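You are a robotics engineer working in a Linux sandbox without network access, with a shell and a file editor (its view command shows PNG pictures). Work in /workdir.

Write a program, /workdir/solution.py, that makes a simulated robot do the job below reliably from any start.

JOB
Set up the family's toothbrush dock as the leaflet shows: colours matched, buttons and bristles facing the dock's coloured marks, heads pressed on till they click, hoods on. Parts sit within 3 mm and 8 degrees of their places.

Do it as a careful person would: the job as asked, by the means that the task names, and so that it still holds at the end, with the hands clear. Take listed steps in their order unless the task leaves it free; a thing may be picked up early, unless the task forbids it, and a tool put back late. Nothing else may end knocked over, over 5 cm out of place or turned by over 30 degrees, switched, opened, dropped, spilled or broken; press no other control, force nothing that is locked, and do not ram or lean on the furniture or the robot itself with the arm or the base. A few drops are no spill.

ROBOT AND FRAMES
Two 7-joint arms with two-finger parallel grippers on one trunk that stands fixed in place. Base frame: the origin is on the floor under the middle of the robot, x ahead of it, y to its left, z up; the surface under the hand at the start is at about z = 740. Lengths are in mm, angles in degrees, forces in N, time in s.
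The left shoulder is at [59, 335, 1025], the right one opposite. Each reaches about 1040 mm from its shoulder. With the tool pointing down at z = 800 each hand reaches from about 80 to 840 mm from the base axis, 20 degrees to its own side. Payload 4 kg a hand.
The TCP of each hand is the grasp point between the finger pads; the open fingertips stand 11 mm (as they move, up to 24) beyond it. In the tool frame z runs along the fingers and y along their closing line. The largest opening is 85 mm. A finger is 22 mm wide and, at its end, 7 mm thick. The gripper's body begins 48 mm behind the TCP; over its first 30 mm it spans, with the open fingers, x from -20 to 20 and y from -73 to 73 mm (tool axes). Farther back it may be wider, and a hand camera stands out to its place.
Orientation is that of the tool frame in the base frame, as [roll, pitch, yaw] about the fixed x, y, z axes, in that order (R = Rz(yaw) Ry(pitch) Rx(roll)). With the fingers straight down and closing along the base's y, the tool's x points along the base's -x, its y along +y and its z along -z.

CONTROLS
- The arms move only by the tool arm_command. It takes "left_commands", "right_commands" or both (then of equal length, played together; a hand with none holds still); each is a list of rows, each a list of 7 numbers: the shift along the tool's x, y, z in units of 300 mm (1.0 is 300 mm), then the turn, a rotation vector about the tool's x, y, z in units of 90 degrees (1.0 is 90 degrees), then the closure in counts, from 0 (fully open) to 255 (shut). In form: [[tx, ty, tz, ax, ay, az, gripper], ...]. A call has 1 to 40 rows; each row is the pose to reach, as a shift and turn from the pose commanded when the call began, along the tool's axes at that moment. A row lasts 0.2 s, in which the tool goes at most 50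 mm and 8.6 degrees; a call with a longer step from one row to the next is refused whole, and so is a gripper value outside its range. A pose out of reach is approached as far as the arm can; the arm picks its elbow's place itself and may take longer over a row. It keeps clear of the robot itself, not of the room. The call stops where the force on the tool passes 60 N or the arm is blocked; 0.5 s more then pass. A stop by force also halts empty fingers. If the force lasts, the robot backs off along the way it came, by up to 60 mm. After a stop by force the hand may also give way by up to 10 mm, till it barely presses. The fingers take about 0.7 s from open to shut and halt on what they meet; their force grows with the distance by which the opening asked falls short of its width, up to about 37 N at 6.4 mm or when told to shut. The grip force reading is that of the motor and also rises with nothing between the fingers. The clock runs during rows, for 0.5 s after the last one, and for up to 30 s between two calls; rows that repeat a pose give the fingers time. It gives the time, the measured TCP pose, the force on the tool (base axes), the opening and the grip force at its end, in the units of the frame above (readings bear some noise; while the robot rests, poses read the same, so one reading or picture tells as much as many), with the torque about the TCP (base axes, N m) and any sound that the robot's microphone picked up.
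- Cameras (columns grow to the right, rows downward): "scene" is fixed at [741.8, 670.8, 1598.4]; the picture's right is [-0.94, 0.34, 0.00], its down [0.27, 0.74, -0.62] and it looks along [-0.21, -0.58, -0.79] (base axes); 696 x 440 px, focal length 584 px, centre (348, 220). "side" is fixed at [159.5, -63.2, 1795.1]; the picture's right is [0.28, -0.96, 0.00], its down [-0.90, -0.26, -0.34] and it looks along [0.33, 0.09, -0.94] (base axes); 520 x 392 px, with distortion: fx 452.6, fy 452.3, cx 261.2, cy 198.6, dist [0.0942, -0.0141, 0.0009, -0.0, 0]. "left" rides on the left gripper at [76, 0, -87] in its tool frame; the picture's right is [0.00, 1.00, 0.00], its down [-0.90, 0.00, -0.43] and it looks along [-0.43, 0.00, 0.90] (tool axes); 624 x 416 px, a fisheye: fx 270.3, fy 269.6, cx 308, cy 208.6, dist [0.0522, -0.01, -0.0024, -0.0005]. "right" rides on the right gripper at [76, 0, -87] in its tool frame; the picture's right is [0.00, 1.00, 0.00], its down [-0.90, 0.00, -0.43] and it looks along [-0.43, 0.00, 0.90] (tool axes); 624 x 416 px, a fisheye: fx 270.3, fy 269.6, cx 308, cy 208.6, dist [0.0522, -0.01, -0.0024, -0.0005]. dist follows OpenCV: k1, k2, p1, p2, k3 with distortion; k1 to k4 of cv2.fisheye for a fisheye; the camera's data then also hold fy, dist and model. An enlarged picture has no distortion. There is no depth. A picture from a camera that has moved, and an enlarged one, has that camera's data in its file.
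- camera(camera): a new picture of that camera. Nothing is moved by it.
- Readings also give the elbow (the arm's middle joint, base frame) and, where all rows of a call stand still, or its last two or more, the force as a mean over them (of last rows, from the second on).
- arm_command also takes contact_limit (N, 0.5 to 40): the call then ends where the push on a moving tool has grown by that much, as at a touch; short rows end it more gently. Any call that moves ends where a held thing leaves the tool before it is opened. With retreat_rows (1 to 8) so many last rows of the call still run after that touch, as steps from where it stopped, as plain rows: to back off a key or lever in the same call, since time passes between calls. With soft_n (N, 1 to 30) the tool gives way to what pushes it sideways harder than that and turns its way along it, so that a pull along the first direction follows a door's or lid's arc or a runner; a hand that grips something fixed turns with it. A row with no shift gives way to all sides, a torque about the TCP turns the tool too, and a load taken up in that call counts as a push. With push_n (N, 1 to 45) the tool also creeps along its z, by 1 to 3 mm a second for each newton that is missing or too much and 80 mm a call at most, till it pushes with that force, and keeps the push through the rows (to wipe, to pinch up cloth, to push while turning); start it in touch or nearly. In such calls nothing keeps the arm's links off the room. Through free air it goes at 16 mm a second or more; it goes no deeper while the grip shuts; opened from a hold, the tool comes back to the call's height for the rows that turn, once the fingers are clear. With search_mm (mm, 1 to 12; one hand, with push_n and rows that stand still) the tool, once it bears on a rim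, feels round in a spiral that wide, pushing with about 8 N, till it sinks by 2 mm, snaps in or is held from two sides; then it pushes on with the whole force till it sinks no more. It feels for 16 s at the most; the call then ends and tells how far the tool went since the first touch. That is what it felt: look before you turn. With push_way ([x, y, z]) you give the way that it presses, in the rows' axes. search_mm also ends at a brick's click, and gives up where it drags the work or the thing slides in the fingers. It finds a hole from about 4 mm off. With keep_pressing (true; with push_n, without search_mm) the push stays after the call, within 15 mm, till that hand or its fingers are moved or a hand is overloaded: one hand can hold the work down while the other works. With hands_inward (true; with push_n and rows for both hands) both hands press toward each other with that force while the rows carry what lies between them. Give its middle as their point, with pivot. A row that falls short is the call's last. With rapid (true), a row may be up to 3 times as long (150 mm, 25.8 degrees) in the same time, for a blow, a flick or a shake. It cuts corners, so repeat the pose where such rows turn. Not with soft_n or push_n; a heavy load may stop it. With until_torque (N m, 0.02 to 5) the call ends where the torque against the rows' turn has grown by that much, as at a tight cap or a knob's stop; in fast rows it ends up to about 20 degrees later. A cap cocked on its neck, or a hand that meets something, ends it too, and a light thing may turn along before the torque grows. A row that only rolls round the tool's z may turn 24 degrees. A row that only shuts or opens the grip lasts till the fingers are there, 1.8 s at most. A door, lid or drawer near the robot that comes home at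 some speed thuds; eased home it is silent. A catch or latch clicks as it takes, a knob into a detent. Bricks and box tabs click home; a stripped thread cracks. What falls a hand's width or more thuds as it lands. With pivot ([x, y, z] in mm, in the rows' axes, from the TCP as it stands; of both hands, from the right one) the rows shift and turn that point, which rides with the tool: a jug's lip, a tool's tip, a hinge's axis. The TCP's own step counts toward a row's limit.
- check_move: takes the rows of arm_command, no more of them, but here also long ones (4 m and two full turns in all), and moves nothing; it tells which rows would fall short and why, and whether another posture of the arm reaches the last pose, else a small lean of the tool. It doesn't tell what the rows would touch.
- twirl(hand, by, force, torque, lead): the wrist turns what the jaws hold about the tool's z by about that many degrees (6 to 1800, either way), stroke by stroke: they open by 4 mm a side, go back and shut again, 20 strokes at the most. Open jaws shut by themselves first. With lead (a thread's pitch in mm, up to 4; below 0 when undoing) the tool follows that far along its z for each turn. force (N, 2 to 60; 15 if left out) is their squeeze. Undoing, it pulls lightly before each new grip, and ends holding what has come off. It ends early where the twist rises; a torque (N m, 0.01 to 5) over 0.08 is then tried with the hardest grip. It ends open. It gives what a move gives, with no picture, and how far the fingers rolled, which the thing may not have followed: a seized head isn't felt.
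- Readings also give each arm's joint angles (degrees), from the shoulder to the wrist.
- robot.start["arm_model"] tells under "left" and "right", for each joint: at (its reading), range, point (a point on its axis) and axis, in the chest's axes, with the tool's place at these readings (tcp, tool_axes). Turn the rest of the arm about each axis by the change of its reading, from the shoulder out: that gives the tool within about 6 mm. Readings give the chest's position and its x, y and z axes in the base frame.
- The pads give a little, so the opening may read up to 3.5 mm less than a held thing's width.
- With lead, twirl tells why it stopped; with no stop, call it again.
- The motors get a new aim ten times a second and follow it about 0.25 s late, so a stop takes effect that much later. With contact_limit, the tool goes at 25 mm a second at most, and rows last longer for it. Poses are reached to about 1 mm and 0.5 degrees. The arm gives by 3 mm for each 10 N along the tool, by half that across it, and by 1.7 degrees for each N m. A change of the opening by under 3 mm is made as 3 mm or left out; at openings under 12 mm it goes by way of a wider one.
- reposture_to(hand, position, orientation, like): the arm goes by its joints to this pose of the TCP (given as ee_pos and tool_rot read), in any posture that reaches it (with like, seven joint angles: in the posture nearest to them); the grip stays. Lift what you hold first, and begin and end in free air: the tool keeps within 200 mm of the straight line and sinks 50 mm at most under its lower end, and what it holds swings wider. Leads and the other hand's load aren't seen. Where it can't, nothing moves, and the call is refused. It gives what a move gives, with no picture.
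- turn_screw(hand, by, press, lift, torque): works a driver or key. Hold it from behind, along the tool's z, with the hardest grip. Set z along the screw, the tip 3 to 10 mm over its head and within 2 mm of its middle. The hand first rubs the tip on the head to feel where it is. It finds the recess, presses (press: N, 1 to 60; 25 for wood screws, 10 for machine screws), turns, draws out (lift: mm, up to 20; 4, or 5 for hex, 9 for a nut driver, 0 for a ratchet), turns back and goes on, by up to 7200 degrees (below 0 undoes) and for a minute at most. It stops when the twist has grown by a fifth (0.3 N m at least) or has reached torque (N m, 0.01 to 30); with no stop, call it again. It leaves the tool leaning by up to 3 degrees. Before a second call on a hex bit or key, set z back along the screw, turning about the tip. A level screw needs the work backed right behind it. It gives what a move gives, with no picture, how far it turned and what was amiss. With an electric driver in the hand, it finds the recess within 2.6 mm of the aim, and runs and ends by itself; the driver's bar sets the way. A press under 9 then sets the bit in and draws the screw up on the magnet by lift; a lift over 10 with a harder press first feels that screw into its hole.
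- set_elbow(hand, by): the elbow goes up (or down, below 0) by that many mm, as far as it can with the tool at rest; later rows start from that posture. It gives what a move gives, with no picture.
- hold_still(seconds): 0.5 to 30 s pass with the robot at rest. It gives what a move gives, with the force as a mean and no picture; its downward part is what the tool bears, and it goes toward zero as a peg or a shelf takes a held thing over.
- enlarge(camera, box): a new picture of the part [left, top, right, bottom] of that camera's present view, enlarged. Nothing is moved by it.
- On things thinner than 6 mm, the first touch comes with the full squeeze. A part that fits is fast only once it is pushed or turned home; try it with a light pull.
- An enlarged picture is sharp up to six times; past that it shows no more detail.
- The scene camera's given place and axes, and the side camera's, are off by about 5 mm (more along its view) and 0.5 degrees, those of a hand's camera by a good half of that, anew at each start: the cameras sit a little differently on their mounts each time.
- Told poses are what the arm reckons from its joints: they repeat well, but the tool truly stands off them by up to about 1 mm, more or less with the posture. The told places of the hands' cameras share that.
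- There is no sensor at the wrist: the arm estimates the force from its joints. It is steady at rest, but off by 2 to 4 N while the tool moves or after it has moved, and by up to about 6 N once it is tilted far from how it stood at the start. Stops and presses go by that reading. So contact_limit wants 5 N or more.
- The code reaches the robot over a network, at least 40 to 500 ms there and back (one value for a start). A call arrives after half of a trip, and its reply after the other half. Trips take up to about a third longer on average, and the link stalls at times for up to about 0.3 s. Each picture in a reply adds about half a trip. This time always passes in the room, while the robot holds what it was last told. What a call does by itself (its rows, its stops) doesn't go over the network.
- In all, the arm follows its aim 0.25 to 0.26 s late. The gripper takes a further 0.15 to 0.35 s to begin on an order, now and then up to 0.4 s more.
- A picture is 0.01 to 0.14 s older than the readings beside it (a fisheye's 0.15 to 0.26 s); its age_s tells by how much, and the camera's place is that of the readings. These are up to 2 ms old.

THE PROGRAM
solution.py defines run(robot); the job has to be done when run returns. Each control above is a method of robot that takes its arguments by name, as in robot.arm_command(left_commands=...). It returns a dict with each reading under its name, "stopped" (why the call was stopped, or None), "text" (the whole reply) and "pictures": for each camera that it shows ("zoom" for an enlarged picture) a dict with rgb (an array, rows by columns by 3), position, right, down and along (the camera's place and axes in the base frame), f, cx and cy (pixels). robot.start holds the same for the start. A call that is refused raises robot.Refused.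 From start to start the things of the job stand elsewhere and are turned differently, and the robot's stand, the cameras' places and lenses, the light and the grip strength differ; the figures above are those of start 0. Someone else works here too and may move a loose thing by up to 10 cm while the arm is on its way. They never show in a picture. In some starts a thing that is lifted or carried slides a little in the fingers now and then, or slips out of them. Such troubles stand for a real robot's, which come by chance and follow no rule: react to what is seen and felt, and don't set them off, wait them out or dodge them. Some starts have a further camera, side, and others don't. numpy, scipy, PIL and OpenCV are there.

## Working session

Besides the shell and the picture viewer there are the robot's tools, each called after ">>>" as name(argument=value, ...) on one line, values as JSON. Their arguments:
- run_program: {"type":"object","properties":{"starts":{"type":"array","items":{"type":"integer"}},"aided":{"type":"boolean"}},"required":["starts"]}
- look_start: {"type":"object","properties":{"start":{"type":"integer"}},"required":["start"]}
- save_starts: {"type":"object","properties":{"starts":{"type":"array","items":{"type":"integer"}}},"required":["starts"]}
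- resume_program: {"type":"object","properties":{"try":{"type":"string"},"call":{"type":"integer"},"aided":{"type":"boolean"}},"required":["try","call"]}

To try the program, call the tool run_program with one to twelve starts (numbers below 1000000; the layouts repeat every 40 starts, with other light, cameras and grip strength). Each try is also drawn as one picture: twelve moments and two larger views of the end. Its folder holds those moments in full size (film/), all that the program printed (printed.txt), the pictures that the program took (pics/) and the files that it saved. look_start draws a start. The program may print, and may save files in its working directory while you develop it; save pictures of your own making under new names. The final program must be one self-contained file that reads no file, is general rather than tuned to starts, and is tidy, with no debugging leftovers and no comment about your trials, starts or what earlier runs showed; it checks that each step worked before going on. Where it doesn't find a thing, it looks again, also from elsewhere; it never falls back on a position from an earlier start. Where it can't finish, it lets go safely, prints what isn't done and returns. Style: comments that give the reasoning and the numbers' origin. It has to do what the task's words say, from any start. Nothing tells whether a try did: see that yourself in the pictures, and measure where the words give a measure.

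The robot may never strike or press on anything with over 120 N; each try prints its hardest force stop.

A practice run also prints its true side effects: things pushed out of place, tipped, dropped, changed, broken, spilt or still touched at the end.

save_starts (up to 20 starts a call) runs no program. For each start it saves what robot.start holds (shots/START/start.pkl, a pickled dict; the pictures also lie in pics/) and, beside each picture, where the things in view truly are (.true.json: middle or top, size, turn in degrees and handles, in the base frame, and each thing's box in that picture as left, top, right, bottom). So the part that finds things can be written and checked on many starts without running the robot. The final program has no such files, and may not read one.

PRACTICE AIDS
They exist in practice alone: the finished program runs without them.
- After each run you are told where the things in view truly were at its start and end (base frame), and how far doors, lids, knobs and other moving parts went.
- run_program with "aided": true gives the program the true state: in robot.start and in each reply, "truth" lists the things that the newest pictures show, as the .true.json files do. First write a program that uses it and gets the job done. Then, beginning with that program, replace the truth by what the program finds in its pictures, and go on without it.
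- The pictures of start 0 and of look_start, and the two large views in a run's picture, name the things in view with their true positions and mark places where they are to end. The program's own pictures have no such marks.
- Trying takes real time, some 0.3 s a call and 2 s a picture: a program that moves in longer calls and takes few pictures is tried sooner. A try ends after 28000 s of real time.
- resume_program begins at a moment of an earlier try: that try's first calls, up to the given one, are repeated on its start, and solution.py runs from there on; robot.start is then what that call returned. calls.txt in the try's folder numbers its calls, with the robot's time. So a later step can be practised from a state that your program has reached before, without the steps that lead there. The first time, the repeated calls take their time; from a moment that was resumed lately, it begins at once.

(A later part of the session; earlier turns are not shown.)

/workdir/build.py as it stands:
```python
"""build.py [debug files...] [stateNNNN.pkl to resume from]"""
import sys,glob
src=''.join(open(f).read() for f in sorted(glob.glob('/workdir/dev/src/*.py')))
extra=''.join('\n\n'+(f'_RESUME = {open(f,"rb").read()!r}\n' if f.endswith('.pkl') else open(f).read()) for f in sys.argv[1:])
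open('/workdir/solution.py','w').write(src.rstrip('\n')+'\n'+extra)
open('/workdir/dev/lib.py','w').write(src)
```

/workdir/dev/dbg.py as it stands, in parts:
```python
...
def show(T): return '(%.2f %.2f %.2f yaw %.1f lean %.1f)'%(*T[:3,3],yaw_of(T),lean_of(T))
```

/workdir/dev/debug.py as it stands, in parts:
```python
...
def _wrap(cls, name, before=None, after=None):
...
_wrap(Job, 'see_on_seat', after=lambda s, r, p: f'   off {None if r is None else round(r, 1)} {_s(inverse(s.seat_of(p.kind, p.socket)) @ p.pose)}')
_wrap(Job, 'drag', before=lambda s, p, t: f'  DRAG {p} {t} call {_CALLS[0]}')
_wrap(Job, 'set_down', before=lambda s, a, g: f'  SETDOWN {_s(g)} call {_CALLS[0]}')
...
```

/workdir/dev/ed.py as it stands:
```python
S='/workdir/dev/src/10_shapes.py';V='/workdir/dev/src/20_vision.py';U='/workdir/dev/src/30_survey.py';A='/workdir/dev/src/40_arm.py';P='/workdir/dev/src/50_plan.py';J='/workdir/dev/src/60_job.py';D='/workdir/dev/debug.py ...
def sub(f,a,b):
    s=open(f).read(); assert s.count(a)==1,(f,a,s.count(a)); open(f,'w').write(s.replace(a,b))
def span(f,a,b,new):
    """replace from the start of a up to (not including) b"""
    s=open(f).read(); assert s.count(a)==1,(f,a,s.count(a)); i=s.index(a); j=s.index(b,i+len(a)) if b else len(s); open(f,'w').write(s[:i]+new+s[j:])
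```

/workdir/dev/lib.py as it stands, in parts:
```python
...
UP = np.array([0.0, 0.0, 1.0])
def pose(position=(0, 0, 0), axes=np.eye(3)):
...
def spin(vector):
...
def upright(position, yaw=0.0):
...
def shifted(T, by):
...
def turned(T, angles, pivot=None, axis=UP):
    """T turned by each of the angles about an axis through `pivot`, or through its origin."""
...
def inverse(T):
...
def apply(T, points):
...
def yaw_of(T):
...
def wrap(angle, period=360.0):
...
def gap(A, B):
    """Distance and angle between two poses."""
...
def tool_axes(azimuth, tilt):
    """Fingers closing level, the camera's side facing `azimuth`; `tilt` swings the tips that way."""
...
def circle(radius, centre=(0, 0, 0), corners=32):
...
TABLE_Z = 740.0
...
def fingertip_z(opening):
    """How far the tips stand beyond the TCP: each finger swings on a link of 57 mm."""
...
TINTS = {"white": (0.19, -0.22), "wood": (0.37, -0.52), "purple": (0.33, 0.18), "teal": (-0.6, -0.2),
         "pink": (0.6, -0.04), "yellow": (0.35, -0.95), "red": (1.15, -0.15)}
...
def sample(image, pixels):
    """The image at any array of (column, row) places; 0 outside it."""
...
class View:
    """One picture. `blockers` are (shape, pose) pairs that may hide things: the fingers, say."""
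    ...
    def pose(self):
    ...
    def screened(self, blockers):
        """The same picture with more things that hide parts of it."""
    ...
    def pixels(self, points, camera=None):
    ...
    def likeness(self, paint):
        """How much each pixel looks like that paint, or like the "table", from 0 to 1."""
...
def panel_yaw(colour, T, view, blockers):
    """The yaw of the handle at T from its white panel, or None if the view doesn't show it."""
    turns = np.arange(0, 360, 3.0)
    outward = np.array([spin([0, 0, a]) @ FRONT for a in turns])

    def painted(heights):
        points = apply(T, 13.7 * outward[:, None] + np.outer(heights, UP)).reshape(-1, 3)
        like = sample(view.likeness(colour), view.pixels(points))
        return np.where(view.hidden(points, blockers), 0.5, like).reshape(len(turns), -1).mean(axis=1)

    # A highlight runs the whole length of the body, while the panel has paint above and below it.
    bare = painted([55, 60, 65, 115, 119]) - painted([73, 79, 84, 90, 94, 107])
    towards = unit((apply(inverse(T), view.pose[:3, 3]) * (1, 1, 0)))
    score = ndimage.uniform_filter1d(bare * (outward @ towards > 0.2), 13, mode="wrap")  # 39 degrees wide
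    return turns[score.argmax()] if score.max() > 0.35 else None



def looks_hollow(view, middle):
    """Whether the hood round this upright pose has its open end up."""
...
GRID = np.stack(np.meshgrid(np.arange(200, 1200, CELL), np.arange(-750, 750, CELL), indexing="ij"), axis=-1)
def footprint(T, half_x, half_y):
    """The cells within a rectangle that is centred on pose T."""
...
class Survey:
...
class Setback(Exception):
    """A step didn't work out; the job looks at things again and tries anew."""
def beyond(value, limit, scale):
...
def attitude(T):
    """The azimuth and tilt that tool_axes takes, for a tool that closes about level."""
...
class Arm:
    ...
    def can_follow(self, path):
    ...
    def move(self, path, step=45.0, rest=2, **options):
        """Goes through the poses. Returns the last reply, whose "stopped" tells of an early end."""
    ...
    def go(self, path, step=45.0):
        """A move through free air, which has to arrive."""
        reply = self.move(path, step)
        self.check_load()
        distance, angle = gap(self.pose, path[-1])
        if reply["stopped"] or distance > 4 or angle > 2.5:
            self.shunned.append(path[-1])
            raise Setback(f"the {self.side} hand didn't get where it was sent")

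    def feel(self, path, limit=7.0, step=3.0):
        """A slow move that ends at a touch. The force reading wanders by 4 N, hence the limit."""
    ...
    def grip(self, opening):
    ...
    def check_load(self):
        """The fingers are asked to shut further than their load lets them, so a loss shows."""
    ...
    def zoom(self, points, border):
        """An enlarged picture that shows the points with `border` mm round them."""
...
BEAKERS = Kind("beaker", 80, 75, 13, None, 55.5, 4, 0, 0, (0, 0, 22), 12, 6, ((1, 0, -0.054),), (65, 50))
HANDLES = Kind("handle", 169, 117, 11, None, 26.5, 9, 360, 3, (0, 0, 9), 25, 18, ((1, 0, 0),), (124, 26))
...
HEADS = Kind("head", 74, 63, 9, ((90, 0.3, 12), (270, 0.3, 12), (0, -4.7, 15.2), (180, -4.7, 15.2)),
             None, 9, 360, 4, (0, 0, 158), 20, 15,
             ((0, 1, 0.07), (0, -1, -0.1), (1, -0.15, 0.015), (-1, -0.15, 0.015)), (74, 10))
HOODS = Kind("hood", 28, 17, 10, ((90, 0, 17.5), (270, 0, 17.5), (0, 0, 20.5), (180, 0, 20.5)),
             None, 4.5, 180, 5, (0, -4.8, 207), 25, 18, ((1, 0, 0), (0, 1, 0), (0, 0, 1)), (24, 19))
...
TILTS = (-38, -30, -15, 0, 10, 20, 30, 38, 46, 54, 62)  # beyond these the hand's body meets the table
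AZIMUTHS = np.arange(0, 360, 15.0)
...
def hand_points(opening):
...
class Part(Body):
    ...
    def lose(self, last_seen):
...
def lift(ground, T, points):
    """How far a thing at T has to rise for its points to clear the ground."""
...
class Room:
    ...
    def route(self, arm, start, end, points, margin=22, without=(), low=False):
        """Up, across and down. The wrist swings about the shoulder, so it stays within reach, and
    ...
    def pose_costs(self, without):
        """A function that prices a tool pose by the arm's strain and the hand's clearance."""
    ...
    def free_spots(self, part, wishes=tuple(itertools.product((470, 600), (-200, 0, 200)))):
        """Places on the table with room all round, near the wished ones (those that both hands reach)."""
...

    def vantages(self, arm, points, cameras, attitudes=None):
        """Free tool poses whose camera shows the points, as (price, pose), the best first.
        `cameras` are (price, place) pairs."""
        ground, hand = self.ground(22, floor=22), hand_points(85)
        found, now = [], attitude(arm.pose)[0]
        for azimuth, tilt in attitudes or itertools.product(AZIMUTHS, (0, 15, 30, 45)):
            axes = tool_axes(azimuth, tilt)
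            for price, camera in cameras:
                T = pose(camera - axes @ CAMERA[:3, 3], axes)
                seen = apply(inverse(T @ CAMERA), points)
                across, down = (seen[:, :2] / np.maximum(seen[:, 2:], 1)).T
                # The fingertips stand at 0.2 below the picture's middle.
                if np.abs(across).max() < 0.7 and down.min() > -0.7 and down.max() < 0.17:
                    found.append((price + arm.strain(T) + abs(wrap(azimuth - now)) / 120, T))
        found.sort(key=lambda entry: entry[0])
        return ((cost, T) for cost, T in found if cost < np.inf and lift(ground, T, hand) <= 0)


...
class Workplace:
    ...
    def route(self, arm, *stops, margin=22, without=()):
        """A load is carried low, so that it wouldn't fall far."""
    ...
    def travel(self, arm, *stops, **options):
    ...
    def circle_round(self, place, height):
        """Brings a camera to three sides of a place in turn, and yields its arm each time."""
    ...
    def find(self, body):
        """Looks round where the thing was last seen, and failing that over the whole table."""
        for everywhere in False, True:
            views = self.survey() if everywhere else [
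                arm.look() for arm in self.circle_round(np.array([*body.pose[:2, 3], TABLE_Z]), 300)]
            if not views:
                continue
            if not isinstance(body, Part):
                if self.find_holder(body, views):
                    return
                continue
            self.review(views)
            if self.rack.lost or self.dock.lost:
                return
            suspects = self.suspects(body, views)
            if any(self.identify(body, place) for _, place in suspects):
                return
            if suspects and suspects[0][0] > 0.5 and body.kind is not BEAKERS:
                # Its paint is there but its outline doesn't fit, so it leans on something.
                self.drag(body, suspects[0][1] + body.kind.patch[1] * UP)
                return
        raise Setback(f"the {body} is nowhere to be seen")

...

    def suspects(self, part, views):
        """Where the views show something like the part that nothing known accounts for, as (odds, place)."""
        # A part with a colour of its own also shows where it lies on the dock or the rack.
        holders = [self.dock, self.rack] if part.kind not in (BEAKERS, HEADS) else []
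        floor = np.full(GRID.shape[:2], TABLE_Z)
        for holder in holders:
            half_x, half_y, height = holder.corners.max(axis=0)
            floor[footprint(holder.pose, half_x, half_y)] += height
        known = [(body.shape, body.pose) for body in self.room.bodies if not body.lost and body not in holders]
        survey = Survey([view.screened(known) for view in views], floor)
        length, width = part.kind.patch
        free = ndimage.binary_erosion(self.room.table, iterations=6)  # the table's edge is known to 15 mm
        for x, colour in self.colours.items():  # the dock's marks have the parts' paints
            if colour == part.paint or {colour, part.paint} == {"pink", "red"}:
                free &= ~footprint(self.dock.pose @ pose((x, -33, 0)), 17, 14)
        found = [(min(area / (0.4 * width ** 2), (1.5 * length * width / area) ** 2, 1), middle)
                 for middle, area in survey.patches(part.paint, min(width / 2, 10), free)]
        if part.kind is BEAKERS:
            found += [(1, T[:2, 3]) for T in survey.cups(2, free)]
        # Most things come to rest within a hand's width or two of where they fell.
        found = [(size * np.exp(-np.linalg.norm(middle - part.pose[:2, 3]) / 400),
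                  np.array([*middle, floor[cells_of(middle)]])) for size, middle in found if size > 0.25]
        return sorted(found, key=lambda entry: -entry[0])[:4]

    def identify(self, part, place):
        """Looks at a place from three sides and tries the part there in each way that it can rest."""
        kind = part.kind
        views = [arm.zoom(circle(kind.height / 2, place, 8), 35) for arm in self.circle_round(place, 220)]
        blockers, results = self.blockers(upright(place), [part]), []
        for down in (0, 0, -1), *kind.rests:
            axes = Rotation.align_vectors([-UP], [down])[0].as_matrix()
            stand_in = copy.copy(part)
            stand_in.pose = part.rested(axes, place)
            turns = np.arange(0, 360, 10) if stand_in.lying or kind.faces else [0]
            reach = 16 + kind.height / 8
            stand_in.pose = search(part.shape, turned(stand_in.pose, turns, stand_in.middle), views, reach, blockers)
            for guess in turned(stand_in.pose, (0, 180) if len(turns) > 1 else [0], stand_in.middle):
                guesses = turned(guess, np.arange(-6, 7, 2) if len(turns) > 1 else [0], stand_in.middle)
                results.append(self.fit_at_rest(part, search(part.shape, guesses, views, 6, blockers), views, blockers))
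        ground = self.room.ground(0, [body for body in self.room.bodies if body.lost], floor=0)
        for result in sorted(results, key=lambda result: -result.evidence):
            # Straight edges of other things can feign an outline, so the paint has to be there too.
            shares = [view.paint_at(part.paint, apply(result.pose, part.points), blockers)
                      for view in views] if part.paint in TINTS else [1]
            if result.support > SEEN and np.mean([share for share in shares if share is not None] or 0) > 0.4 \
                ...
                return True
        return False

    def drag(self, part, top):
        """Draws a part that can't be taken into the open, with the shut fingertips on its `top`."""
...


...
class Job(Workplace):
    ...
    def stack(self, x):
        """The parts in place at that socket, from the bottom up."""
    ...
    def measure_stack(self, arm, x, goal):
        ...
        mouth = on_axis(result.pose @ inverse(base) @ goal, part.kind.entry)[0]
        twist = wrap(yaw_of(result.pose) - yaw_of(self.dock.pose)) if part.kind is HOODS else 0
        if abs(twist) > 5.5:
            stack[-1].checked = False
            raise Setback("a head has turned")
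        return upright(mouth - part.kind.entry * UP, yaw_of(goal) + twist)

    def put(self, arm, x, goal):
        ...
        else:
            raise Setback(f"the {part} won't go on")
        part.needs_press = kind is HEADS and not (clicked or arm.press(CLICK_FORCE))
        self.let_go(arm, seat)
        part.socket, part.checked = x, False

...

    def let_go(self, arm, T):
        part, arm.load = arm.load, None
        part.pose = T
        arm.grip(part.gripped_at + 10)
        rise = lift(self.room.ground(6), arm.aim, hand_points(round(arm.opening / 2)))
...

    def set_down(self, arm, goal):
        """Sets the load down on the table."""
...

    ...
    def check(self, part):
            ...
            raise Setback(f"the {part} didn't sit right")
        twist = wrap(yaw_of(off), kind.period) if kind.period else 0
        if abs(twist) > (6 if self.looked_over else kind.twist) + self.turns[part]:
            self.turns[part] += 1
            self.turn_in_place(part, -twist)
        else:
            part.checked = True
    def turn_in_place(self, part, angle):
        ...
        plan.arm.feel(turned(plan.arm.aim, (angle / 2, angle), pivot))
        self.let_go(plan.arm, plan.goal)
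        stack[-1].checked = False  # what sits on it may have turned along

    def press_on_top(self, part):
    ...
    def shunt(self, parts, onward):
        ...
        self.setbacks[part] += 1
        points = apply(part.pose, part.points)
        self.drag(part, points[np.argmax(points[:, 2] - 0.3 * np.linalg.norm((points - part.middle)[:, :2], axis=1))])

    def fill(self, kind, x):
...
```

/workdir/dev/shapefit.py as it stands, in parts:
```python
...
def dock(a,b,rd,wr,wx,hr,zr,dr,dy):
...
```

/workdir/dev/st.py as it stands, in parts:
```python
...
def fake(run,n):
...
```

```bash
cd /workdir && sed -n 1,94p dev/src/20_vision.py; sed -n 1,146p dev/src/30_survey.py
```

```text
# ---------------------------------------------------------------------------------------------
# Pictures, and fitting a shape's outline to their edges
# ---------------------------------------------------------------------------------------------

# A paint's tint is (log red/green, log blue/green) less the table's, which takes out both the
# exposure and the camera's colour cast.
TINTS = {"white": (0.19, -0.22), "wood": (0.37, -0.52), "purple": (0.33, 0.18), "teal": (-0.6, -0.2),
         "pink": (0.6, -0.04), "yellow": (0.35, -0.95), "red": (1.15, -0.15)}


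def tint_of(rgb):
    light = np.log(np.asarray(rgb, np.float32) + 4)
    return np.stack([light[..., 0] - light[..., 1], light[..., 2] - light[..., 1]], axis=-1)


def sample(image, pixels):
    """The image at any array of (column, row) places; 0 outside it."""
    flat = np.float32(pixels).reshape(-1, 2)
    padded = np.vstack([flat, np.zeros((-len(flat) % 1024, 2), np.float32)]).reshape(-1, 1024, 2)
    values = cv2.remap(image, padded, None, cv2.INTER_LINEAR).reshape((-1,) + image.shape[2:])
    return values[:len(flat)].reshape(np.shape(pixels)[:-1] + image.shape[2:])


def told_pose(picture):
    axes = np.array([picture["right"], picture["down"], picture["along"]]).T
    return pose(picture["position"], Rotation.from_matrix(axes).as_matrix())


class Eye:
    """What is learnt about one hand camera in the course of the job."""

    def __init__(self):
        self.mount = np.eye(4)  # the true camera in the frame of the told one
        self.table_tint = np.zeros(2)


class View:
    """One picture. `blockers` are (shape, pose) pairs that may hide things: the fingers, say."""

    def __init__(self, picture, eye, blockers=()):
        self.rgb, self.eye, self.blockers = np.asarray(picture["rgb"]), eye, list(blockers)
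        self.told = told_pose(picture)
        self.focal = np.array([picture["f"], picture.get("fy", picture["f"])])
        self.centre = np.array([picture["cx"], picture["cy"]]) - 0.5
        self.bend = picture["dist"] if picture.get("model") == "fisheye" else None
        self.memo = {}

    @property
    def pose(self):
        return self.told @ self.eye.mount

    def screened(self, blockers):
        """The same picture with more things that hide parts of it."""
        view = copy.copy(self)
        view.blockers = self.blockers + blockers
        view.memo = {key: value for key, value in self.memo.items() if key != "open"}
        return view

    def pixels(self, points, camera=None):
        seen = apply(inverse(self.pose if camera is None else camera), points)
        if self.bend is None:
            return seen[..., :2] / np.maximum(seen[..., 2:], 1.0) * self.focal + self.centre
        off = np.maximum(np.linalg.norm(seen[..., :2], axis=-1, keepdims=True), 1e-9)
        angle = np.minimum(np.arctan2(off, seen[..., 2:]), 1.6)
        bent = angle * np.polyval([*self.bend[::-1], 1.0], angle ** 2)
        return seen[..., :2] / off * bent * self.focal + self.centre

    def covers(self, pixels, border=3):
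        return ((pixels > border) & (pixels < np.array(self.rgb.shape[1::-1]) - 1 - border)).all(-1)

    def scale(self, point):
        """Pixels to the millimetre at that point."""
        return self.focal[0] / np.linalg.norm(point - self.pose[:3, 3])

    def hidden(self, points, blockers=()):
        result = np.zeros(len(points), bool)
        for shape, T in [*self.blockers, *blockers]:
            back = inverse(T)
            eye, local = apply(back, self.pose[:3, 3]), apply(back, points)
            for piece in solids(shape):
                result |= piece.entry(eye, local, 0.5) < 1
        return result

    def paint_at(self, paint, points, blockers):
        """How much of that paint shows at the points; None if over half of them are out of sight."""
        pixels = self.pixels(points)
        seen = (sample(self.open_pixels(), pixels) > 0.99) & ~self.hidden(points, blockers)
        return sample(self.likeness(paint), pixels[seen]).mean() if seen.mean() > 0.5 else None

    def smooth(self, blur):
        return cv2.GaussianBlur(np.float32(self.rgb), (0, 0), blur)

    def slopes(self, blur):
        """Gradients across and down of each channel, in units of the picture's own grain."""
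# ---------------------------------------------------------------------------------------------
# Finding things: wide pictures are laid onto level planes over the table. What really lies in a
# plane falls on the same cells from every viewpoint, and the median over the views keeps it.
# ---------------------------------------------------------------------------------------------

CELL = 3.0
GRID = np.stack(np.meshgrid(np.arange(200, 1200, CELL), np.arange(-750, 750, CELL), indexing="ij"), axis=-1)


def footprint(T, half_x, half_y):
    """The cells within a rectangle that is centred on pose T."""
    local = (GRID - T[:2, 3]) @ T[:2, :2]
    return (np.abs(local[..., 0]) < half_x) & (np.abs(local[..., 1]) < half_y)


def near(T, radius):
    return np.linalg.norm(GRID - T[:2, 3], axis=-1) < radius


def stencil(reach, yaw=0.0):
    """Local x and y of the cells round a point, for a thing turned by `yaw`."""
    line = np.arange(-(reach // CELL), reach // CELL + 1) * CELL
    local = np.stack(np.meshgrid(line, line, indexing="ij"), axis=-1) @ spin([0, 0, yaw])[:2, :2]
    return local[..., 0], local[..., 1]


def mean_over(chart, cells):
    return cv2.filter2D(chart, -1, np.float32(cells / cells.sum()), borderType=cv2.BORDER_CONSTANT)


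def peaks(score, count, apart, least):
    """Up to `count` places of the highest scores, as upright poses on the table."""
    score, found = score.copy(), []
    while len(found) < count and score.max() > least:
        found.append(upright([*GRID[np.unravel_index(score.argmax(), score.shape)], TABLE_Z]))
        score[near(found[-1], apart)] = -1
    return found


def best_turn(score_at, turns, least):
    """The pose of the highest score over all places and turns; None if it is under `least`."""
    best = None
    for yaw in turns:
        score = score_at(yaw)
        if score.max() > least:
            least, best = score.max(), peaks(score, 1, 0, least)[0] @ upright((0, 0, 0), yaw)
    return best


class Survey:
    def __init__(self, views, floor=TABLE_Z):
        """`floor` is the height that the planes count from, for all cells or for each."""
        self.views, self.planes, self.charts = list(views), {}, {}
        self.floor = np.broadcast_to(floor, GRID.shape[:2])
        stack = self.layers(lambda view: view.likeness("table"), 0)
        self.bare = np.float32(np.nan_to_num(stack).max(axis=0))  # some view shows the table there

    def layers(self, image_of, height):
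        """Each view's image on the plane at that height over the table; nan where it shows none."""
        if height not in self.planes:
            points = np.dstack([GRID, self.floor + height])
            self.planes[height] = [np.float32(view.pixels(points)) for view in self.views]
        return np.array([np.where(sample(view.open_pixels(), at) > 0.99, sample(image_of(view), at), np.nan)
                         for view, at in zip(self.views, self.planes[height])])

    def median(self, image_of, height):
        stack = np.sort(self.layers(image_of, height), axis=0)
        count = np.isfinite(stack).sum(axis=0, keepdims=True)
        middle = [np.take_along_axis(stack, i, 0)[0] for i in (np.maximum(count - 1, 0) // 2, count // 2)]
        return np.float32(np.nan_to_num(np.mean(middle, axis=0)))

    def paint(self, paint, height):
        """Pink and red differ in little but lightness, so they are charted together."""
        names = ("pink", "red") if paint in ("pink", "red") else (paint,)
        if (names, height) not in self.charts:
            self.charts[names, height] = self.median(
                lambda view: np.max([view.likeness(name) for name in names], axis=0), height)
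        return self.charts[names, height]

    def lightness(self, T, height):
        weight = self.paint("red", height) * near(T, 12) + 1e-9
        return np.sum(weight * self.median(View.shade, height)) / weight.sum()

    def table(self):
        """The cells within the table's outline."""
        _, labels = cv2.connectedComponents(np.uint8(ndimage.binary_opening(self.bare > 0.5, iterations=3)))
        largest = np.bincount(labels[labels > 0]).argmax()
        outline = cv2.convexHull(cv2.findNonZero(np.uint8(labels == largest)))
        return cv2.fillConvexPoly(np.zeros(labels.shape, np.uint8), outline, 1) > 0

    def slab(self, paint, height, half_x, half_y):
        """A rectangle of that paint with table all round it; its yaw is known but for a half turn."""
        chart = self.paint(paint, height)

        def score_at(yaw):
            x, y = stencil(half_x + 30, yaw)
            out = np.maximum(np.abs(x) - half_x, np.abs(y) - half_y)
            return mean_over(chart, out < 0) * (1 - mean_over(chart, (out > 3) & (out < 18))) \
                * mean_over(self.bare, (out > 10) & (out < 28))

        return best_turn(score_at, np.arange(0, 180, 2.0), 0.25)

    def leaflet(self):
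        """The one patch of that size where no view shows the table, with table before and beside it."""

        def score_at(yaw):
            x, y = stencil(290, yaw)
            under = (np.abs(x) < 212) & (y > 0) & (y < 110)
            before = (np.abs(x) < 212) & (y < 0) & (y > -25)
            beside = (np.abs(x) > 216) & (np.abs(x) < 245) & (y > -25) & (y < 60)
            return (1 - mean_over(self.bare, under)) ** 2 * mean_over(self.bare, before) \
                * mean_over(self.bare, beside)

        return best_turn(score_at, np.arange(-150, -29, 2.0), 0.3)  # it faces the robot

    def posts(self, paint, count, free):
        """Standing handles: the paint shows at every height over one spot."""
        charts = [self.paint(paint, height) for height in (20, 50, 80, 112)]
        chart, r = np.float32(np.mean(charts, axis=0)), np.hypot(*stencil(30))
        score = mean_over(chart, r < 12) - 0.7 * mean_over(chart, (r > 15) & (r < 27))
        return peaks(score * free, count, 35, 0.2)

    def spots(self, paint, height, radius, count, free):
        """Small things: a patch of the paint with none round it."""
        chart, r = self.paint(paint, height), np.hypot(*stencil(radius + 14))
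        score = mean_over(chart, r < radius) - mean_over(chart, (r > radius + 5) & (r < radius + 11))
        return peaks(score * free, count, 2.5 * radius, 0.1)

    def patches(self, paint, height, free):
        """Things that lie any way round: the middle and the area of each patch of that paint."""
        if paint in TINTS:
            chart = self.paint(paint, height)
        else:  # a thing with the table's tint shows by its lights and shades
            chart = self.median(lambda view: np.minimum(3 * np.abs(view.shade()), 1), height)
        labels, count = ndimage.label((ndimage.gaussian_filter(chart, 1) > 0.25) & free)
        return [(np.average(GRID[cells], 0, chart[cells] + 1e-6), chart[cells].sum() * CELL ** 2)
                for cells in (labels == label + 1 for label in range(count))]

    def cups(self, count, free):
        """The beaker has the table's tint, but its rim is light round a dark inside."""
        shade, r = self.median(View.shade, 80), np.hypot(*stencil(45))
        shade = np.clip(shade, -0.6, 0.25)
        score = mean_over(shade, np.abs(r - 26.5) < 2.2) - mean_over(shade, r < 22)
        return peaks(score * mean_over(self.paint("table", 80), r < 34) * free, count, 50, 0.06)
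```

```bash
cd /workdir && python3 - <<'E'
import sys; sys.path.insert(0,'dev')
from ed import *
sub(V,'''score.max() > 0.35 else None



def looks_hollow''','''score.max() > 0.35 else None


def looks_hollow''')
open(V,'a').write('''
def carve(views, paint, place, reach):
    """The largest lump of points near a place that have that paint in every view that shows them."""
    line = np.arange(-reach, reach, 2.0)
    points = np.stack(np.meshgrid(place[0] + line, place[1] + line, np.arange(TABLE_Z + 1, place[2] + 45, 2)), -1)
    shown, painted = (np.array([sample(image_of(view), view.pixels(points)) > least for view in views])
                      for image_of, least in ((View.open_pixels, 0.99), (lambda view: view.likeness(paint), 0.35)))
    labels, count = ndimage.label((shown.sum(axis=0) > 1) & (painted | ~shown).all(axis=0))
    return points[labels == (np.bincount(labels[labels > 0]).argmax() if count else -1)]

''')
sub(P,'''    def vantages(self''','''    def pinches(self, arms, points, without):
        """Ways to get the pads round some of these points, as (price, arm, pose, width), the best first."""
        cost, ground, found = self.pose_costs(without), self.ground(2.5, without, floor=1.5), []
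        points = points[points[:, 2] > points[:, 2].max() - 70]  # the fingers are no longer than that
        middle = points.mean(axis=0)
        along = (points - middle) @ np.linalg.svd(points - middle, full_matrices=False)[2][0]
        for out in np.unique(np.linspace(along.min(), along.max(), 7)[1:-1] * (np.ptp(along) > 50)):
            spot = points[np.abs(along - out) < 15].mean(axis=0)
            local = [(points - spot) @ spin([0, 0, azimuth]) for azimuth in AZIMUTHS]
            spans = np.array([np.percentile(p[np.abs(p[:, 0]) < 11, 1], (0, 100)) for p in local])
            widths = np.ptp(spans, axis=1)
            # Where the width is least, the pads lie flat on the part and it won't be squeezed out.
            square = widths < np.minimum(np.minimum(np.roll(widths, 1), np.roll(widths, -1)) + 0.5, 75)
            for i, tilt, aside in itertools.product(np.nonzero(square)[0], TILTS, (-7, 0, 7)):
                axes, opening = tool_axes(AZIMUTHS[i], tilt), widths[i] + 9
                T = pose(spot - axes @ (aside, -spans[i].mean(), fingertip_z(widths[i]) - 8), axes)
                T = shifted(T, max(lift(ground, T, hand_points(round(opening))) + 0.1, 0) * UP)
                x, _, z = apply(inverse(T), spot)
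                short = z - fingertip_z(widths[i])
                if short < 2 and abs(x) < 9:
                    price = abs(out) / 12 + abs(x) / 5 + beyond(short, -4, 3) + (tilt / 40) ** 2
                    found += [(price + cost(arm, T, opening, 50), arm, T, widths[i]) for arm in arms]
        return sorted((way for way in found if way[0] < np.inf), key=lambda way: way[0])

    def vantages(self''')
span(J,'''            suspects = self.suspects(body, views)
''','''        raise Setback(f"the {body} is nowhere''','''            # The dock is as white as a head, and the beaker has no paint to go by.
            holders = {HEADS: [self.rack], BEAKERS: []}.get(body.kind, [self.dock, self.rack])
            known = [(other.shape, other.pose) for other in self.room.bodies if not other.lost and other not in holders]
            lumps = []
            for odds, place in self.suspects(body, [view.screened(known) for view in views], holders):
                reach = body.kind.height / 2
                close = [arm.zoom(circle(reach, place, 8), 35) for arm in self.circle_round(place, 220)]
                if self.identify(body, place, close):
                    return
                if odds > 0.4 and body.paint in TINTS and len(close) > 1:
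                    lumps.append(carve([view.screened(known) for view in close], body.paint, place, reach + 25))
            # Its paint is there but its outline doesn't fit, so it leans on something.
            for lump in lumps:
                if len(lump) > 40:
                    return self.fetch(body, lump)
''')
span(J,'''    def suspects(self, part, views):''','''        length, width = part.kind.patch''','''    def suspects(self, part, views, holders):
        """Where the views show something like the part, on the table or the holders, as (odds, place)."""
        floor = np.full(GRID.shape[:2], TABLE_Z)
        for holder in holders:
            half_x, half_y, height = holder.corners.max(axis=0)
            floor[footprint(holder.pose, half_x, half_y)] += height
        survey = Survey(views, floor)
''')
sub(J,'''    def identify(self, part, place):
        """Looks at a place from three sides and tries the part there in each way that it can rest."""
        kind = part.kind
        views = [arm.zoom(circle(kind.height / 2, place, 8), 35) for arm in self.circle_round(place, 220)]
        blockers, results = self.blockers(upright(place), [part]), []
''','''    def identify(self, part, place, views):
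        """Tries the part at that place in each way that it can rest. Returns whether one fits the views."""
        kind, blockers, results = part.kind, self.blockers(upright(place), [part]), []
''')
span(J,'''    def drag(self, part, top):''','''

# ---------------------------------------------------------------------------------------------
# The job''','''    def fetch(self, part, points):
        """Pinches a part that can't be taken the usual way, wherever it allows, and lays it in the open."""
        without = [part] + [body for body in self.room.bodies if body.lost]
        middle, cost = points.mean(axis=0), self.room.pose_costs(without)
        if part.lost:
            axes = Rotation.align_vectors([np.linalg.svd(points - middle, full_matrices=False)[2][0]], [UP])[0]
            part.pose = pose(middle, axes.as_matrix()) @ pose(-part.kind.height / 2 * UP)
        spots = self.room.free_spots(part, [middle[:2], (500, middle[1])]) + self.room.free_spots(part)
        for _, arm, T, width in self.room.pinches(self.arms, points, without)[:15]:
            ends = [shifted(T, (spot - middle) * (1, 1, 0)) for spot in spots if np.hypot(*(spot - middle)[:2]) > 25]
            end = min(ends, key=lambda E, arm=arm, T=T: cost(arm, E, 85, 40) + gap(E, T)[0] / 150, default=T)
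            if arm.can_follow(self.room.route(arm, arm.aim, T, hand_points(85), without=without)[::2] + [T, end]):
                break
        else:
            raise Setback(f"the {part} is out of the fingers' reach")
        arm.asked_opening = width + 9
        self.travel(arm, shifted(T, 45 * UP), margin=8, without=without)
        arm.feel([T], step=5)
        arm.grip(0)
        if not 2 < arm.opening < width + 4:
            arm.shunned.append(T)
            arm.grip(width + 9)
            arm.move([shifted(T, 45 * UP)], step=10)
            part.lose(part.pose)
            raise Setback(f"the fingers didn't close well on the {part}")
        arm.load, arm.held, part.gripped_at = part, inverse(arm.pose) @ part.pose, arm.opening
        self.travel(arm, shifted(end, 20 * UP), margin=9, without=without)
        self.lower(arm, without)
        part.lose(part.pose)

    def lower(self, arm, without):
        """Goes down till the load or the fingers are on the table, and lets go."""
        room = -lift(self.room.ground(0, without, floor=1.5), arm.aim, hand_points(round(arm.opening)))
        arm.feel([shifted(arm.aim, -room * UP)])
        self.let_go(arm, arm.pose @ arm.held)

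    def let_go(self, arm, T):
        part, arm.load = arm.load, None
        part.pose, part.lost = T, False
        arm.grip(part.gripped_at + 10)
        rise = lift(self.room.ground(6), arm.aim, hand_points(round(arm.opening / 2)))
        arm.move([shifted(arm.aim, np.clip(rise, 25, 70) * UP)], step=12)
''')
span(J,'''    def let_go(self, arm, T):
        part, arm.load = arm.load, None
        part.pose = T
''','''    def set_down''','')
sub(J,'''        points = apply(part.pose, part.points)
        self.drag(part, points[np.argmax(points[:, 2] - 0.3 * np.linalg.norm((points - part.middle)[:, :2], axis=1))])
''','''        self.fetch(part, apply(part.pose, part.points))
''')
sub(J,'''        twist = wrap(yaw_of(off), kind.period) if kind.period else 0
''','''        twist = wrap(yaw_of(off), kind.period) if kind.period else 0
        brush = [other for other in stack if other.kind in (HANDLES, HEADS)]
        if part in brush:  # once clicked together they turn as one, so they share their error
            twist = np.mean([wrap(yaw_of(other.pose) - yaw_of(self.dock.pose)) for other in brush])
''')
sub(J,'''            self.let_go(plan.arm, plan.goal)
''','''            self.let_go(plan.arm, plan.goal)
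''') if False else None
sub(J,'''        self.let_go(plan.arm, plan.goal)
        stack[-1].checked = False  # what sits on it may have turned along
''','''        for other in stack if part.kind is not HOODS else ():
            other.pose = turned(other.pose, [angle], pivot)[0]
        self.let_go(plan.arm, plan.goal)
''')
sub(J,'''        twist = wrap(yaw_of(result.pose) - yaw_of(self.dock.pose)) if part.kind is HOODS else 0
        if abs(twist) > 5.5:
            stack[-1].checked = False
            raise Setback("a head has turned")
''','''        twist = wrap(yaw_of(result.pose) - yaw_of(self.dock.pose)) if part.kind is HOODS else 0  # it follows the head
''')
sub(J,'''        else:
            raise Setback(f"the {part} won't go on")
''','''        else:
            for below in self.stack(x):
                below.checked = False
            raise Setback(f"the {part} won't go on")
''')
sub(A,'''        reply = self.move(path, step)
        self.check_load()
''','''        reply = self.move(path, step)
        if not reply["stopped"] and 3 < gap(self.pose, path[-1])[0] < 25:  # the arm may lag, or its aim have drifted
            reply = self.move(path[-1:], step)
        self.check_load()
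''')
sub(D,"_wrap(Job, 'drag', before=lambda s, p, t: f'  DRAG {p} {t} call {_CALLS[0]}')","_wrap(Job, 'fetch', before=lambda s, p, t: f'  DRAG {p} lost={p.lost} n{len(t)} {t.mean(0)} {np.ptp(t, axis=0)} call {_CALLS[0]}')")
E
python3 build.py dev/debug.py runs/017_start4/state1047.pkl; python3 lint.py; cd dev; cat > t.py <<'E'
from st import *
s=fake('017_start4',1047)
for p in s.parts:
    if p.kind is HOODS and p.socket is None:
        t=time.time(); w=s.room.pinches(s.arms,apply(p.pose,p.points),[p]); print(p,show(p.pose),len(w),round(time.time()-t,1),[(round(c,1),a.side,np.round(attitude(T)),round(x,1)) for c,a,T,x in w[:3]])
E
python3 t.py
```

```text
undefined set()
unused set()
self attrs unknown set()
long lines [1234, 1240]
hood (705.30 236.93 748.50 yaw 25.4 lean 89.6) 51 0.4 [(np.float64(0.1), 'left', array([15.,  0.]), np.float64(28.6)), (np.float64(0.1), 'left', array([-75.,   0.]), np.float64(21.5)), (np.float64(0.1), 'left', array([105.,   0.]), np.float64(21.5))]
hood (620.37 223.09 774.07 yaw 91.9 lean 0.1) 0 0.1 []
hood (552.51 160.40 750.67 yaw 168.7 lean 91.2) 3 0.1 [(np.float64(6.5), 'right', array([165., -15.]), np.float64(28.9)), (np.float64(8.0), 'right', array([165., -30.]), np.float64(28.9)), (np.float64(8.0), 'right', array([-15.,  30.]), np.float64(28.9))]
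```

```bash
cd /workdir && wc -l dev/src/*.py && ls runs | tail -20
```

```text
   102 dev/src/00_head.py
   128 dev/src/10_shapes.py
   332 dev/src/20_vision.py
   146 dev/src/30_survey.py
   205 dev/src/40_arm.py
   370 dev/src/50_plan.py
   857 dev/src/60_job.py
  2140 total
010_start2
010_start5
010_start6
010_start7
011_start0
012_start0
013_start0
013_start1
014_start0
014_start1
015_start2
015_start3
016_start2
016_start3
017_start4
017_start5
018_start4
019_start4
020_start4
021_start4
```

```bash
cd /workdir && cat dev/src/00_head.py dev/src/10_shapes.py
```

```text
"""Sets up the toothbrush dock in the leaflet's order: beaker, handles, collar rings, heads, hoods.

All lengths are mm and all angles degrees. Poses are 4 x 4 matrices in the base frame.
"""
import collections
import contextlib
import copy
import functools
import itertools

import cv2
import numpy as np
from scipy import ndimage
from scipy.spatial import ConvexHull
from scipy.spatial.transform import Rotation

# ---------------------------------------------------------------------------------------------
# Poses
# ---------------------------------------------------------------------------------------------

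UP = np.array([0.0, 0.0, 1.0])


def pose(position=(0, 0, 0), axes=np.eye(3)):
    T = np.eye(4)
    T[:3, :3], T[:3, 3] = axes, position
    return T


def spin(vector):
    return Rotation.from_rotvec(vector, degrees=True).as_matrix()


def spin_vector(axes):
    return Rotation.from_matrix(axes).as_rotvec(degrees=True)


def upright(position, yaw=0.0):
    return pose(position, spin([0, 0, yaw]))


def shifted(T, by):
    return pose(T[:3, 3] + by, T[:3, :3])


def turned(T, angles, pivot=None, axis=UP):
    """T turned by each of the angles about an axis through `pivot`, or through its origin."""
    pivot = T[:3, 3] if pivot is None else pivot
    return [pose(pivot, spin(angle * axis)) @ shifted(T, -pivot) for angle in angles]


def inverse(T):
    return pose(-T[:3, :3].T @ T[:3, 3], T[:3, :3].T)


def apply(T, points):
    return np.asarray(points, float) @ T[:3, :3].T + T[:3, 3]


def bearing_of(vector):
    return np.degrees(np.arctan2(vector[1], vector[0]))


def yaw_of(T):
    return bearing_of(T[:, 0])


def lean_of(T):
    return np.degrees(np.arccos(np.clip(T[2, 2], -1, 1)))


def wrap(angle, period=360.0):
    return (angle + period / 2) % period - period / 2


def unit(vector):
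    return vector / np.maximum(np.linalg.norm(vector, axis=-1, keepdims=True), 1e-9)


def gap(A, B):
    """Distance and angle between two poses."""
    return np.linalg.norm(A[:3, 3] - B[:3, 3]), np.linalg.norm(spin_vector(A[:3, :3].T @ B[:3, :3]))


def between(A, B, share):
    turn = spin(share * spin_vector(A[:3, :3].T @ B[:3, :3]))
    return pose(A[:3, 3] + share * (B[:3, 3] - A[:3, 3]), A[:3, :3] @ turn)


def grid_of(*lines):
    return [np.array(point, float) for point in itertools.product(*lines)]


def on_axis(T, *heights):
    return apply(T, np.outer(heights, UP))


def tool_axes(azimuth, tilt):
    """Fingers closing level, the camera's side facing `azimuth`; `tilt` swings the tips that way."""
    return spin([0, 0, azimuth]) @ spin([0, -tilt, 0]) @ np.diag([1.0, -1.0, -1.0])


# ---------------------------------------------------------------------------------------------
# Shapes. A shape is a list of convex pieces. Its origin is the middle of its foot, z is up and
# its front (marks, button, bristles) faces -y. Sizes are measured from enlarged pictures.
# ---------------------------------------------------------------------------------------------


class Piece:
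    """A convex solid or, with `facing`, a flat mark that shows from that side only."""

    def __init__(self, corners, paint, facing=None):
        self.corners, self.paint, self.facing = np.asarray(corners, float), paint, facing
        if facing is None:
            self.planes = np.unique(ConvexHull(self.corners).equations.round(5), axis=0)

    def surface(self, spacing):
        """Points all over it, at most `spacing` apart."""
        points = []
        for corners in self.corners[ConvexHull(self.corners).simplices]:
            n = int(np.linalg.norm(corners - np.roll(corners, 1, axis=0), axis=1).max() / spacing) + 1
            mix = np.array([(i, j, n - i - j) for i in range(n + 1) for j in range(n + 1 - i)]) / n
            points.append(mix @ corners)
        return np.vstack(points)

    def skin(self):
        """Enough points to draw it by. A fisheye bends long edges, so their ends alone won't do."""
        return self.surface(25) if np.ptp(self.corners, axis=0).max() > 90 else self.corners

    def entry(self, eye, points, grow):
        """Share of the way from `eye` to each point at which that ray enters; inf if it misses."""
        room = grow - self.planes[:, 3] - self.planes[:, :3] @ eye
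        rate = (points - eye) @ self.planes[:, :3].T
        share = room / np.where(np.abs(rate) < 1e-9, 1e-9, rate)
        enter = np.where(rate < 0, share, -np.inf).max(axis=1)
        leave = np.where(rate < 0, np.inf, share).min(axis=1)
        return np.where((enter < leave) & (leave > 0), enter, np.inf)


def circle(radius, centre=(0, 0, 0), corners=32):
    a = np.linspace(0, 2 * np.pi, corners, endpoint=False)
    return np.stack([radius * np.cos(a), radius * np.sin(a), 0 * a], axis=1) + centre


def lathe(paint, *profile):
    """A turned piece from (radius, height) pairs."""
    return Piece(np.vstack([circle(r, (0, 0, z)) for r, z in profile]), paint)


def block(paint, low, high, rounding=0.0):
    low, high = np.add(low, rounding), np.subtract(high, rounding)
    ways = np.array([w for w in itertools.product((0, 1), repeat=3) if any(w)], float)
    corners = [np.where(np.array(side) > 0, high, low) + rounding * unit(ways) * side
               for side in itertools.product((-1, 1), repeat=3)]
    return Piece(np.unique(np.vstack(corners), axis=0), paint)


def disc(paint, radius, centre, facing=UP):
    rim = circle(radius) if facing[2] else circle(radius)[:, [0, 2, 1]]
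    return Piece(rim + centre, paint, np.array(facing, float))


def moved(shape, T):
    return [Piece(apply(T, p.corners), p.paint, None if p.facing is None else T[:3, :3] @ p.facing)
            for p in shape]


def solids(shape):
    return [p for p in shape if p.facing is None]


TABLE_Z = 740.0
COLOURS = ("teal", "pink", "yellow", "red")
SOCKETS_X = (-135.0, -75.0, -15.0, 45.0)
WELL_X = 118.0
PEGS_X = (-75.0, -25.0, 25.0, 75.0)
FRONT = (0, -1, 0)

DOCK = ([block("white", (-165, -40, 0), (165, 40, 34), 3), disc(None, 26.2, (WELL_X, 0, 32))]
        + [disc(None, 14.2, (x, 0, 32)) for x in SOCKETS_X]
        + [disc(None, 5.5, (x, -28, 34)) for x in SOCKETS_X])
RACK = [block("wood", (-100, -23, 0), (100, 23, 16), 1.5)]
# The leaflet is a board that leans back over its base plate; its origin is under the front edge.
LEAFLET = [Piece([(x, y, z) for x in (-216, 216)
                  for y, z in ((0, 0), (205, 0), (150, 268), (165, 262))], "white")]
BEAKER = [lathe("beaker", (22.5, 0), (24, 2), (28.15, 79.3), (27.65, 80)), disc(None, 25, (0, 0, 80))]
HEAD = [lathe("white", (7, 0), (7, 14), (3.5, 35.7)), lathe("white", (3.5, 35.7), (3.1, 52)),
        block("white", (-6, -2.2, 50), (6, 2.9, 74), 2.1),
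        block("white", (-4.6, -12.3, 52), (4.6, -1, 71.7), 0.8)]
HOOD = [block("purple", (-8.75, -10.25, 0), (8.75, 10.25, 28), 2),
        Piece([(x, y, 0) for x in (-7.25, 7.25) for y in (-8.25, 8.25)], None, -UP)]
PANEL = [Piece([(x, -13.8, z) for x in (-4.5, 4.5) for z in (70, 110)], "white", np.array(FRONT)),
         disc("dark", 3.6, (0, -14, 100.6), FRONT)]


def handle_shape(colour):
    return [lathe(colour, (12, 0), (13.55, 2), (13.55, 100), (12.8, 124.5)),
            lathe("white", (12.8, 124.5), (11.8, 134.8), (8.8, 139.8)),
            lathe("white", (4.8, 139.8), (4.8, 147.8), (3.8, 148.8)),
            lathe("steel", (2, 148.8), (2, 166.7), (1, 168.8))]


def ring_shape(colour):
    return [lathe(colour, (8.4, 0), (8.65, 0.3), (8.65, 7.5), (8.15, 8)), disc(None, 5.2, (0, 0, 7.3))]


def fingertip_z(opening):
    """How far the tips stand beyond the TCP: each finger swings on a link of 57 mm."""
    return 11 + np.sqrt(57.15 ** 2 - (opening / 2 - 5.3) ** 2) - 43.4


def finger_shape(opening):
    """Both fingers with their linkages, in the tool frame."""
    tip, inner = fingertip_z(opening), opening / 2
    pad = [(11, inner, tip), (11, inner + 7, tip), (11, inner, tip - 38), (11, inner + 7, tip - 38)]
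    back = [(7.5, inner + 7, tip - 2), (7.5, inner + 13, tip - 14), (7.5, inner + 7, tip - 38),
            (7.5, inner + 14, tip - 38)]
    link = [(13.5, inner, tip - 38), (13.5, inner + 17, tip - 36), (20, 6, -58), (20, 52 + inner / 2, -52),
            (20, 6, -80), (20, 52 + inner / 2, -80)]
    return [Piece([(sx * x, side * y, z) for x, y, z in corners for sx in (-1, 1)], "black")
            for corners in (pad, back, link) for side in (-1, 1)]


# Palm, cable box, camera, camera bracket and wrist, in the tool frame.
HAND_BODY = [block("black", (-20, -30, -80), (20, 30, -48)), lathe("black", (39, -72), (46, -150)),
             block("black", (-54, -27, -112), (-28, 27, -62)), block("black", (40, -24, -128), (102, 24, -74)),
             block("white", (30, -50, -178), (82, 50, -112)), lathe("white", (48, -150), (50, -350))]
```

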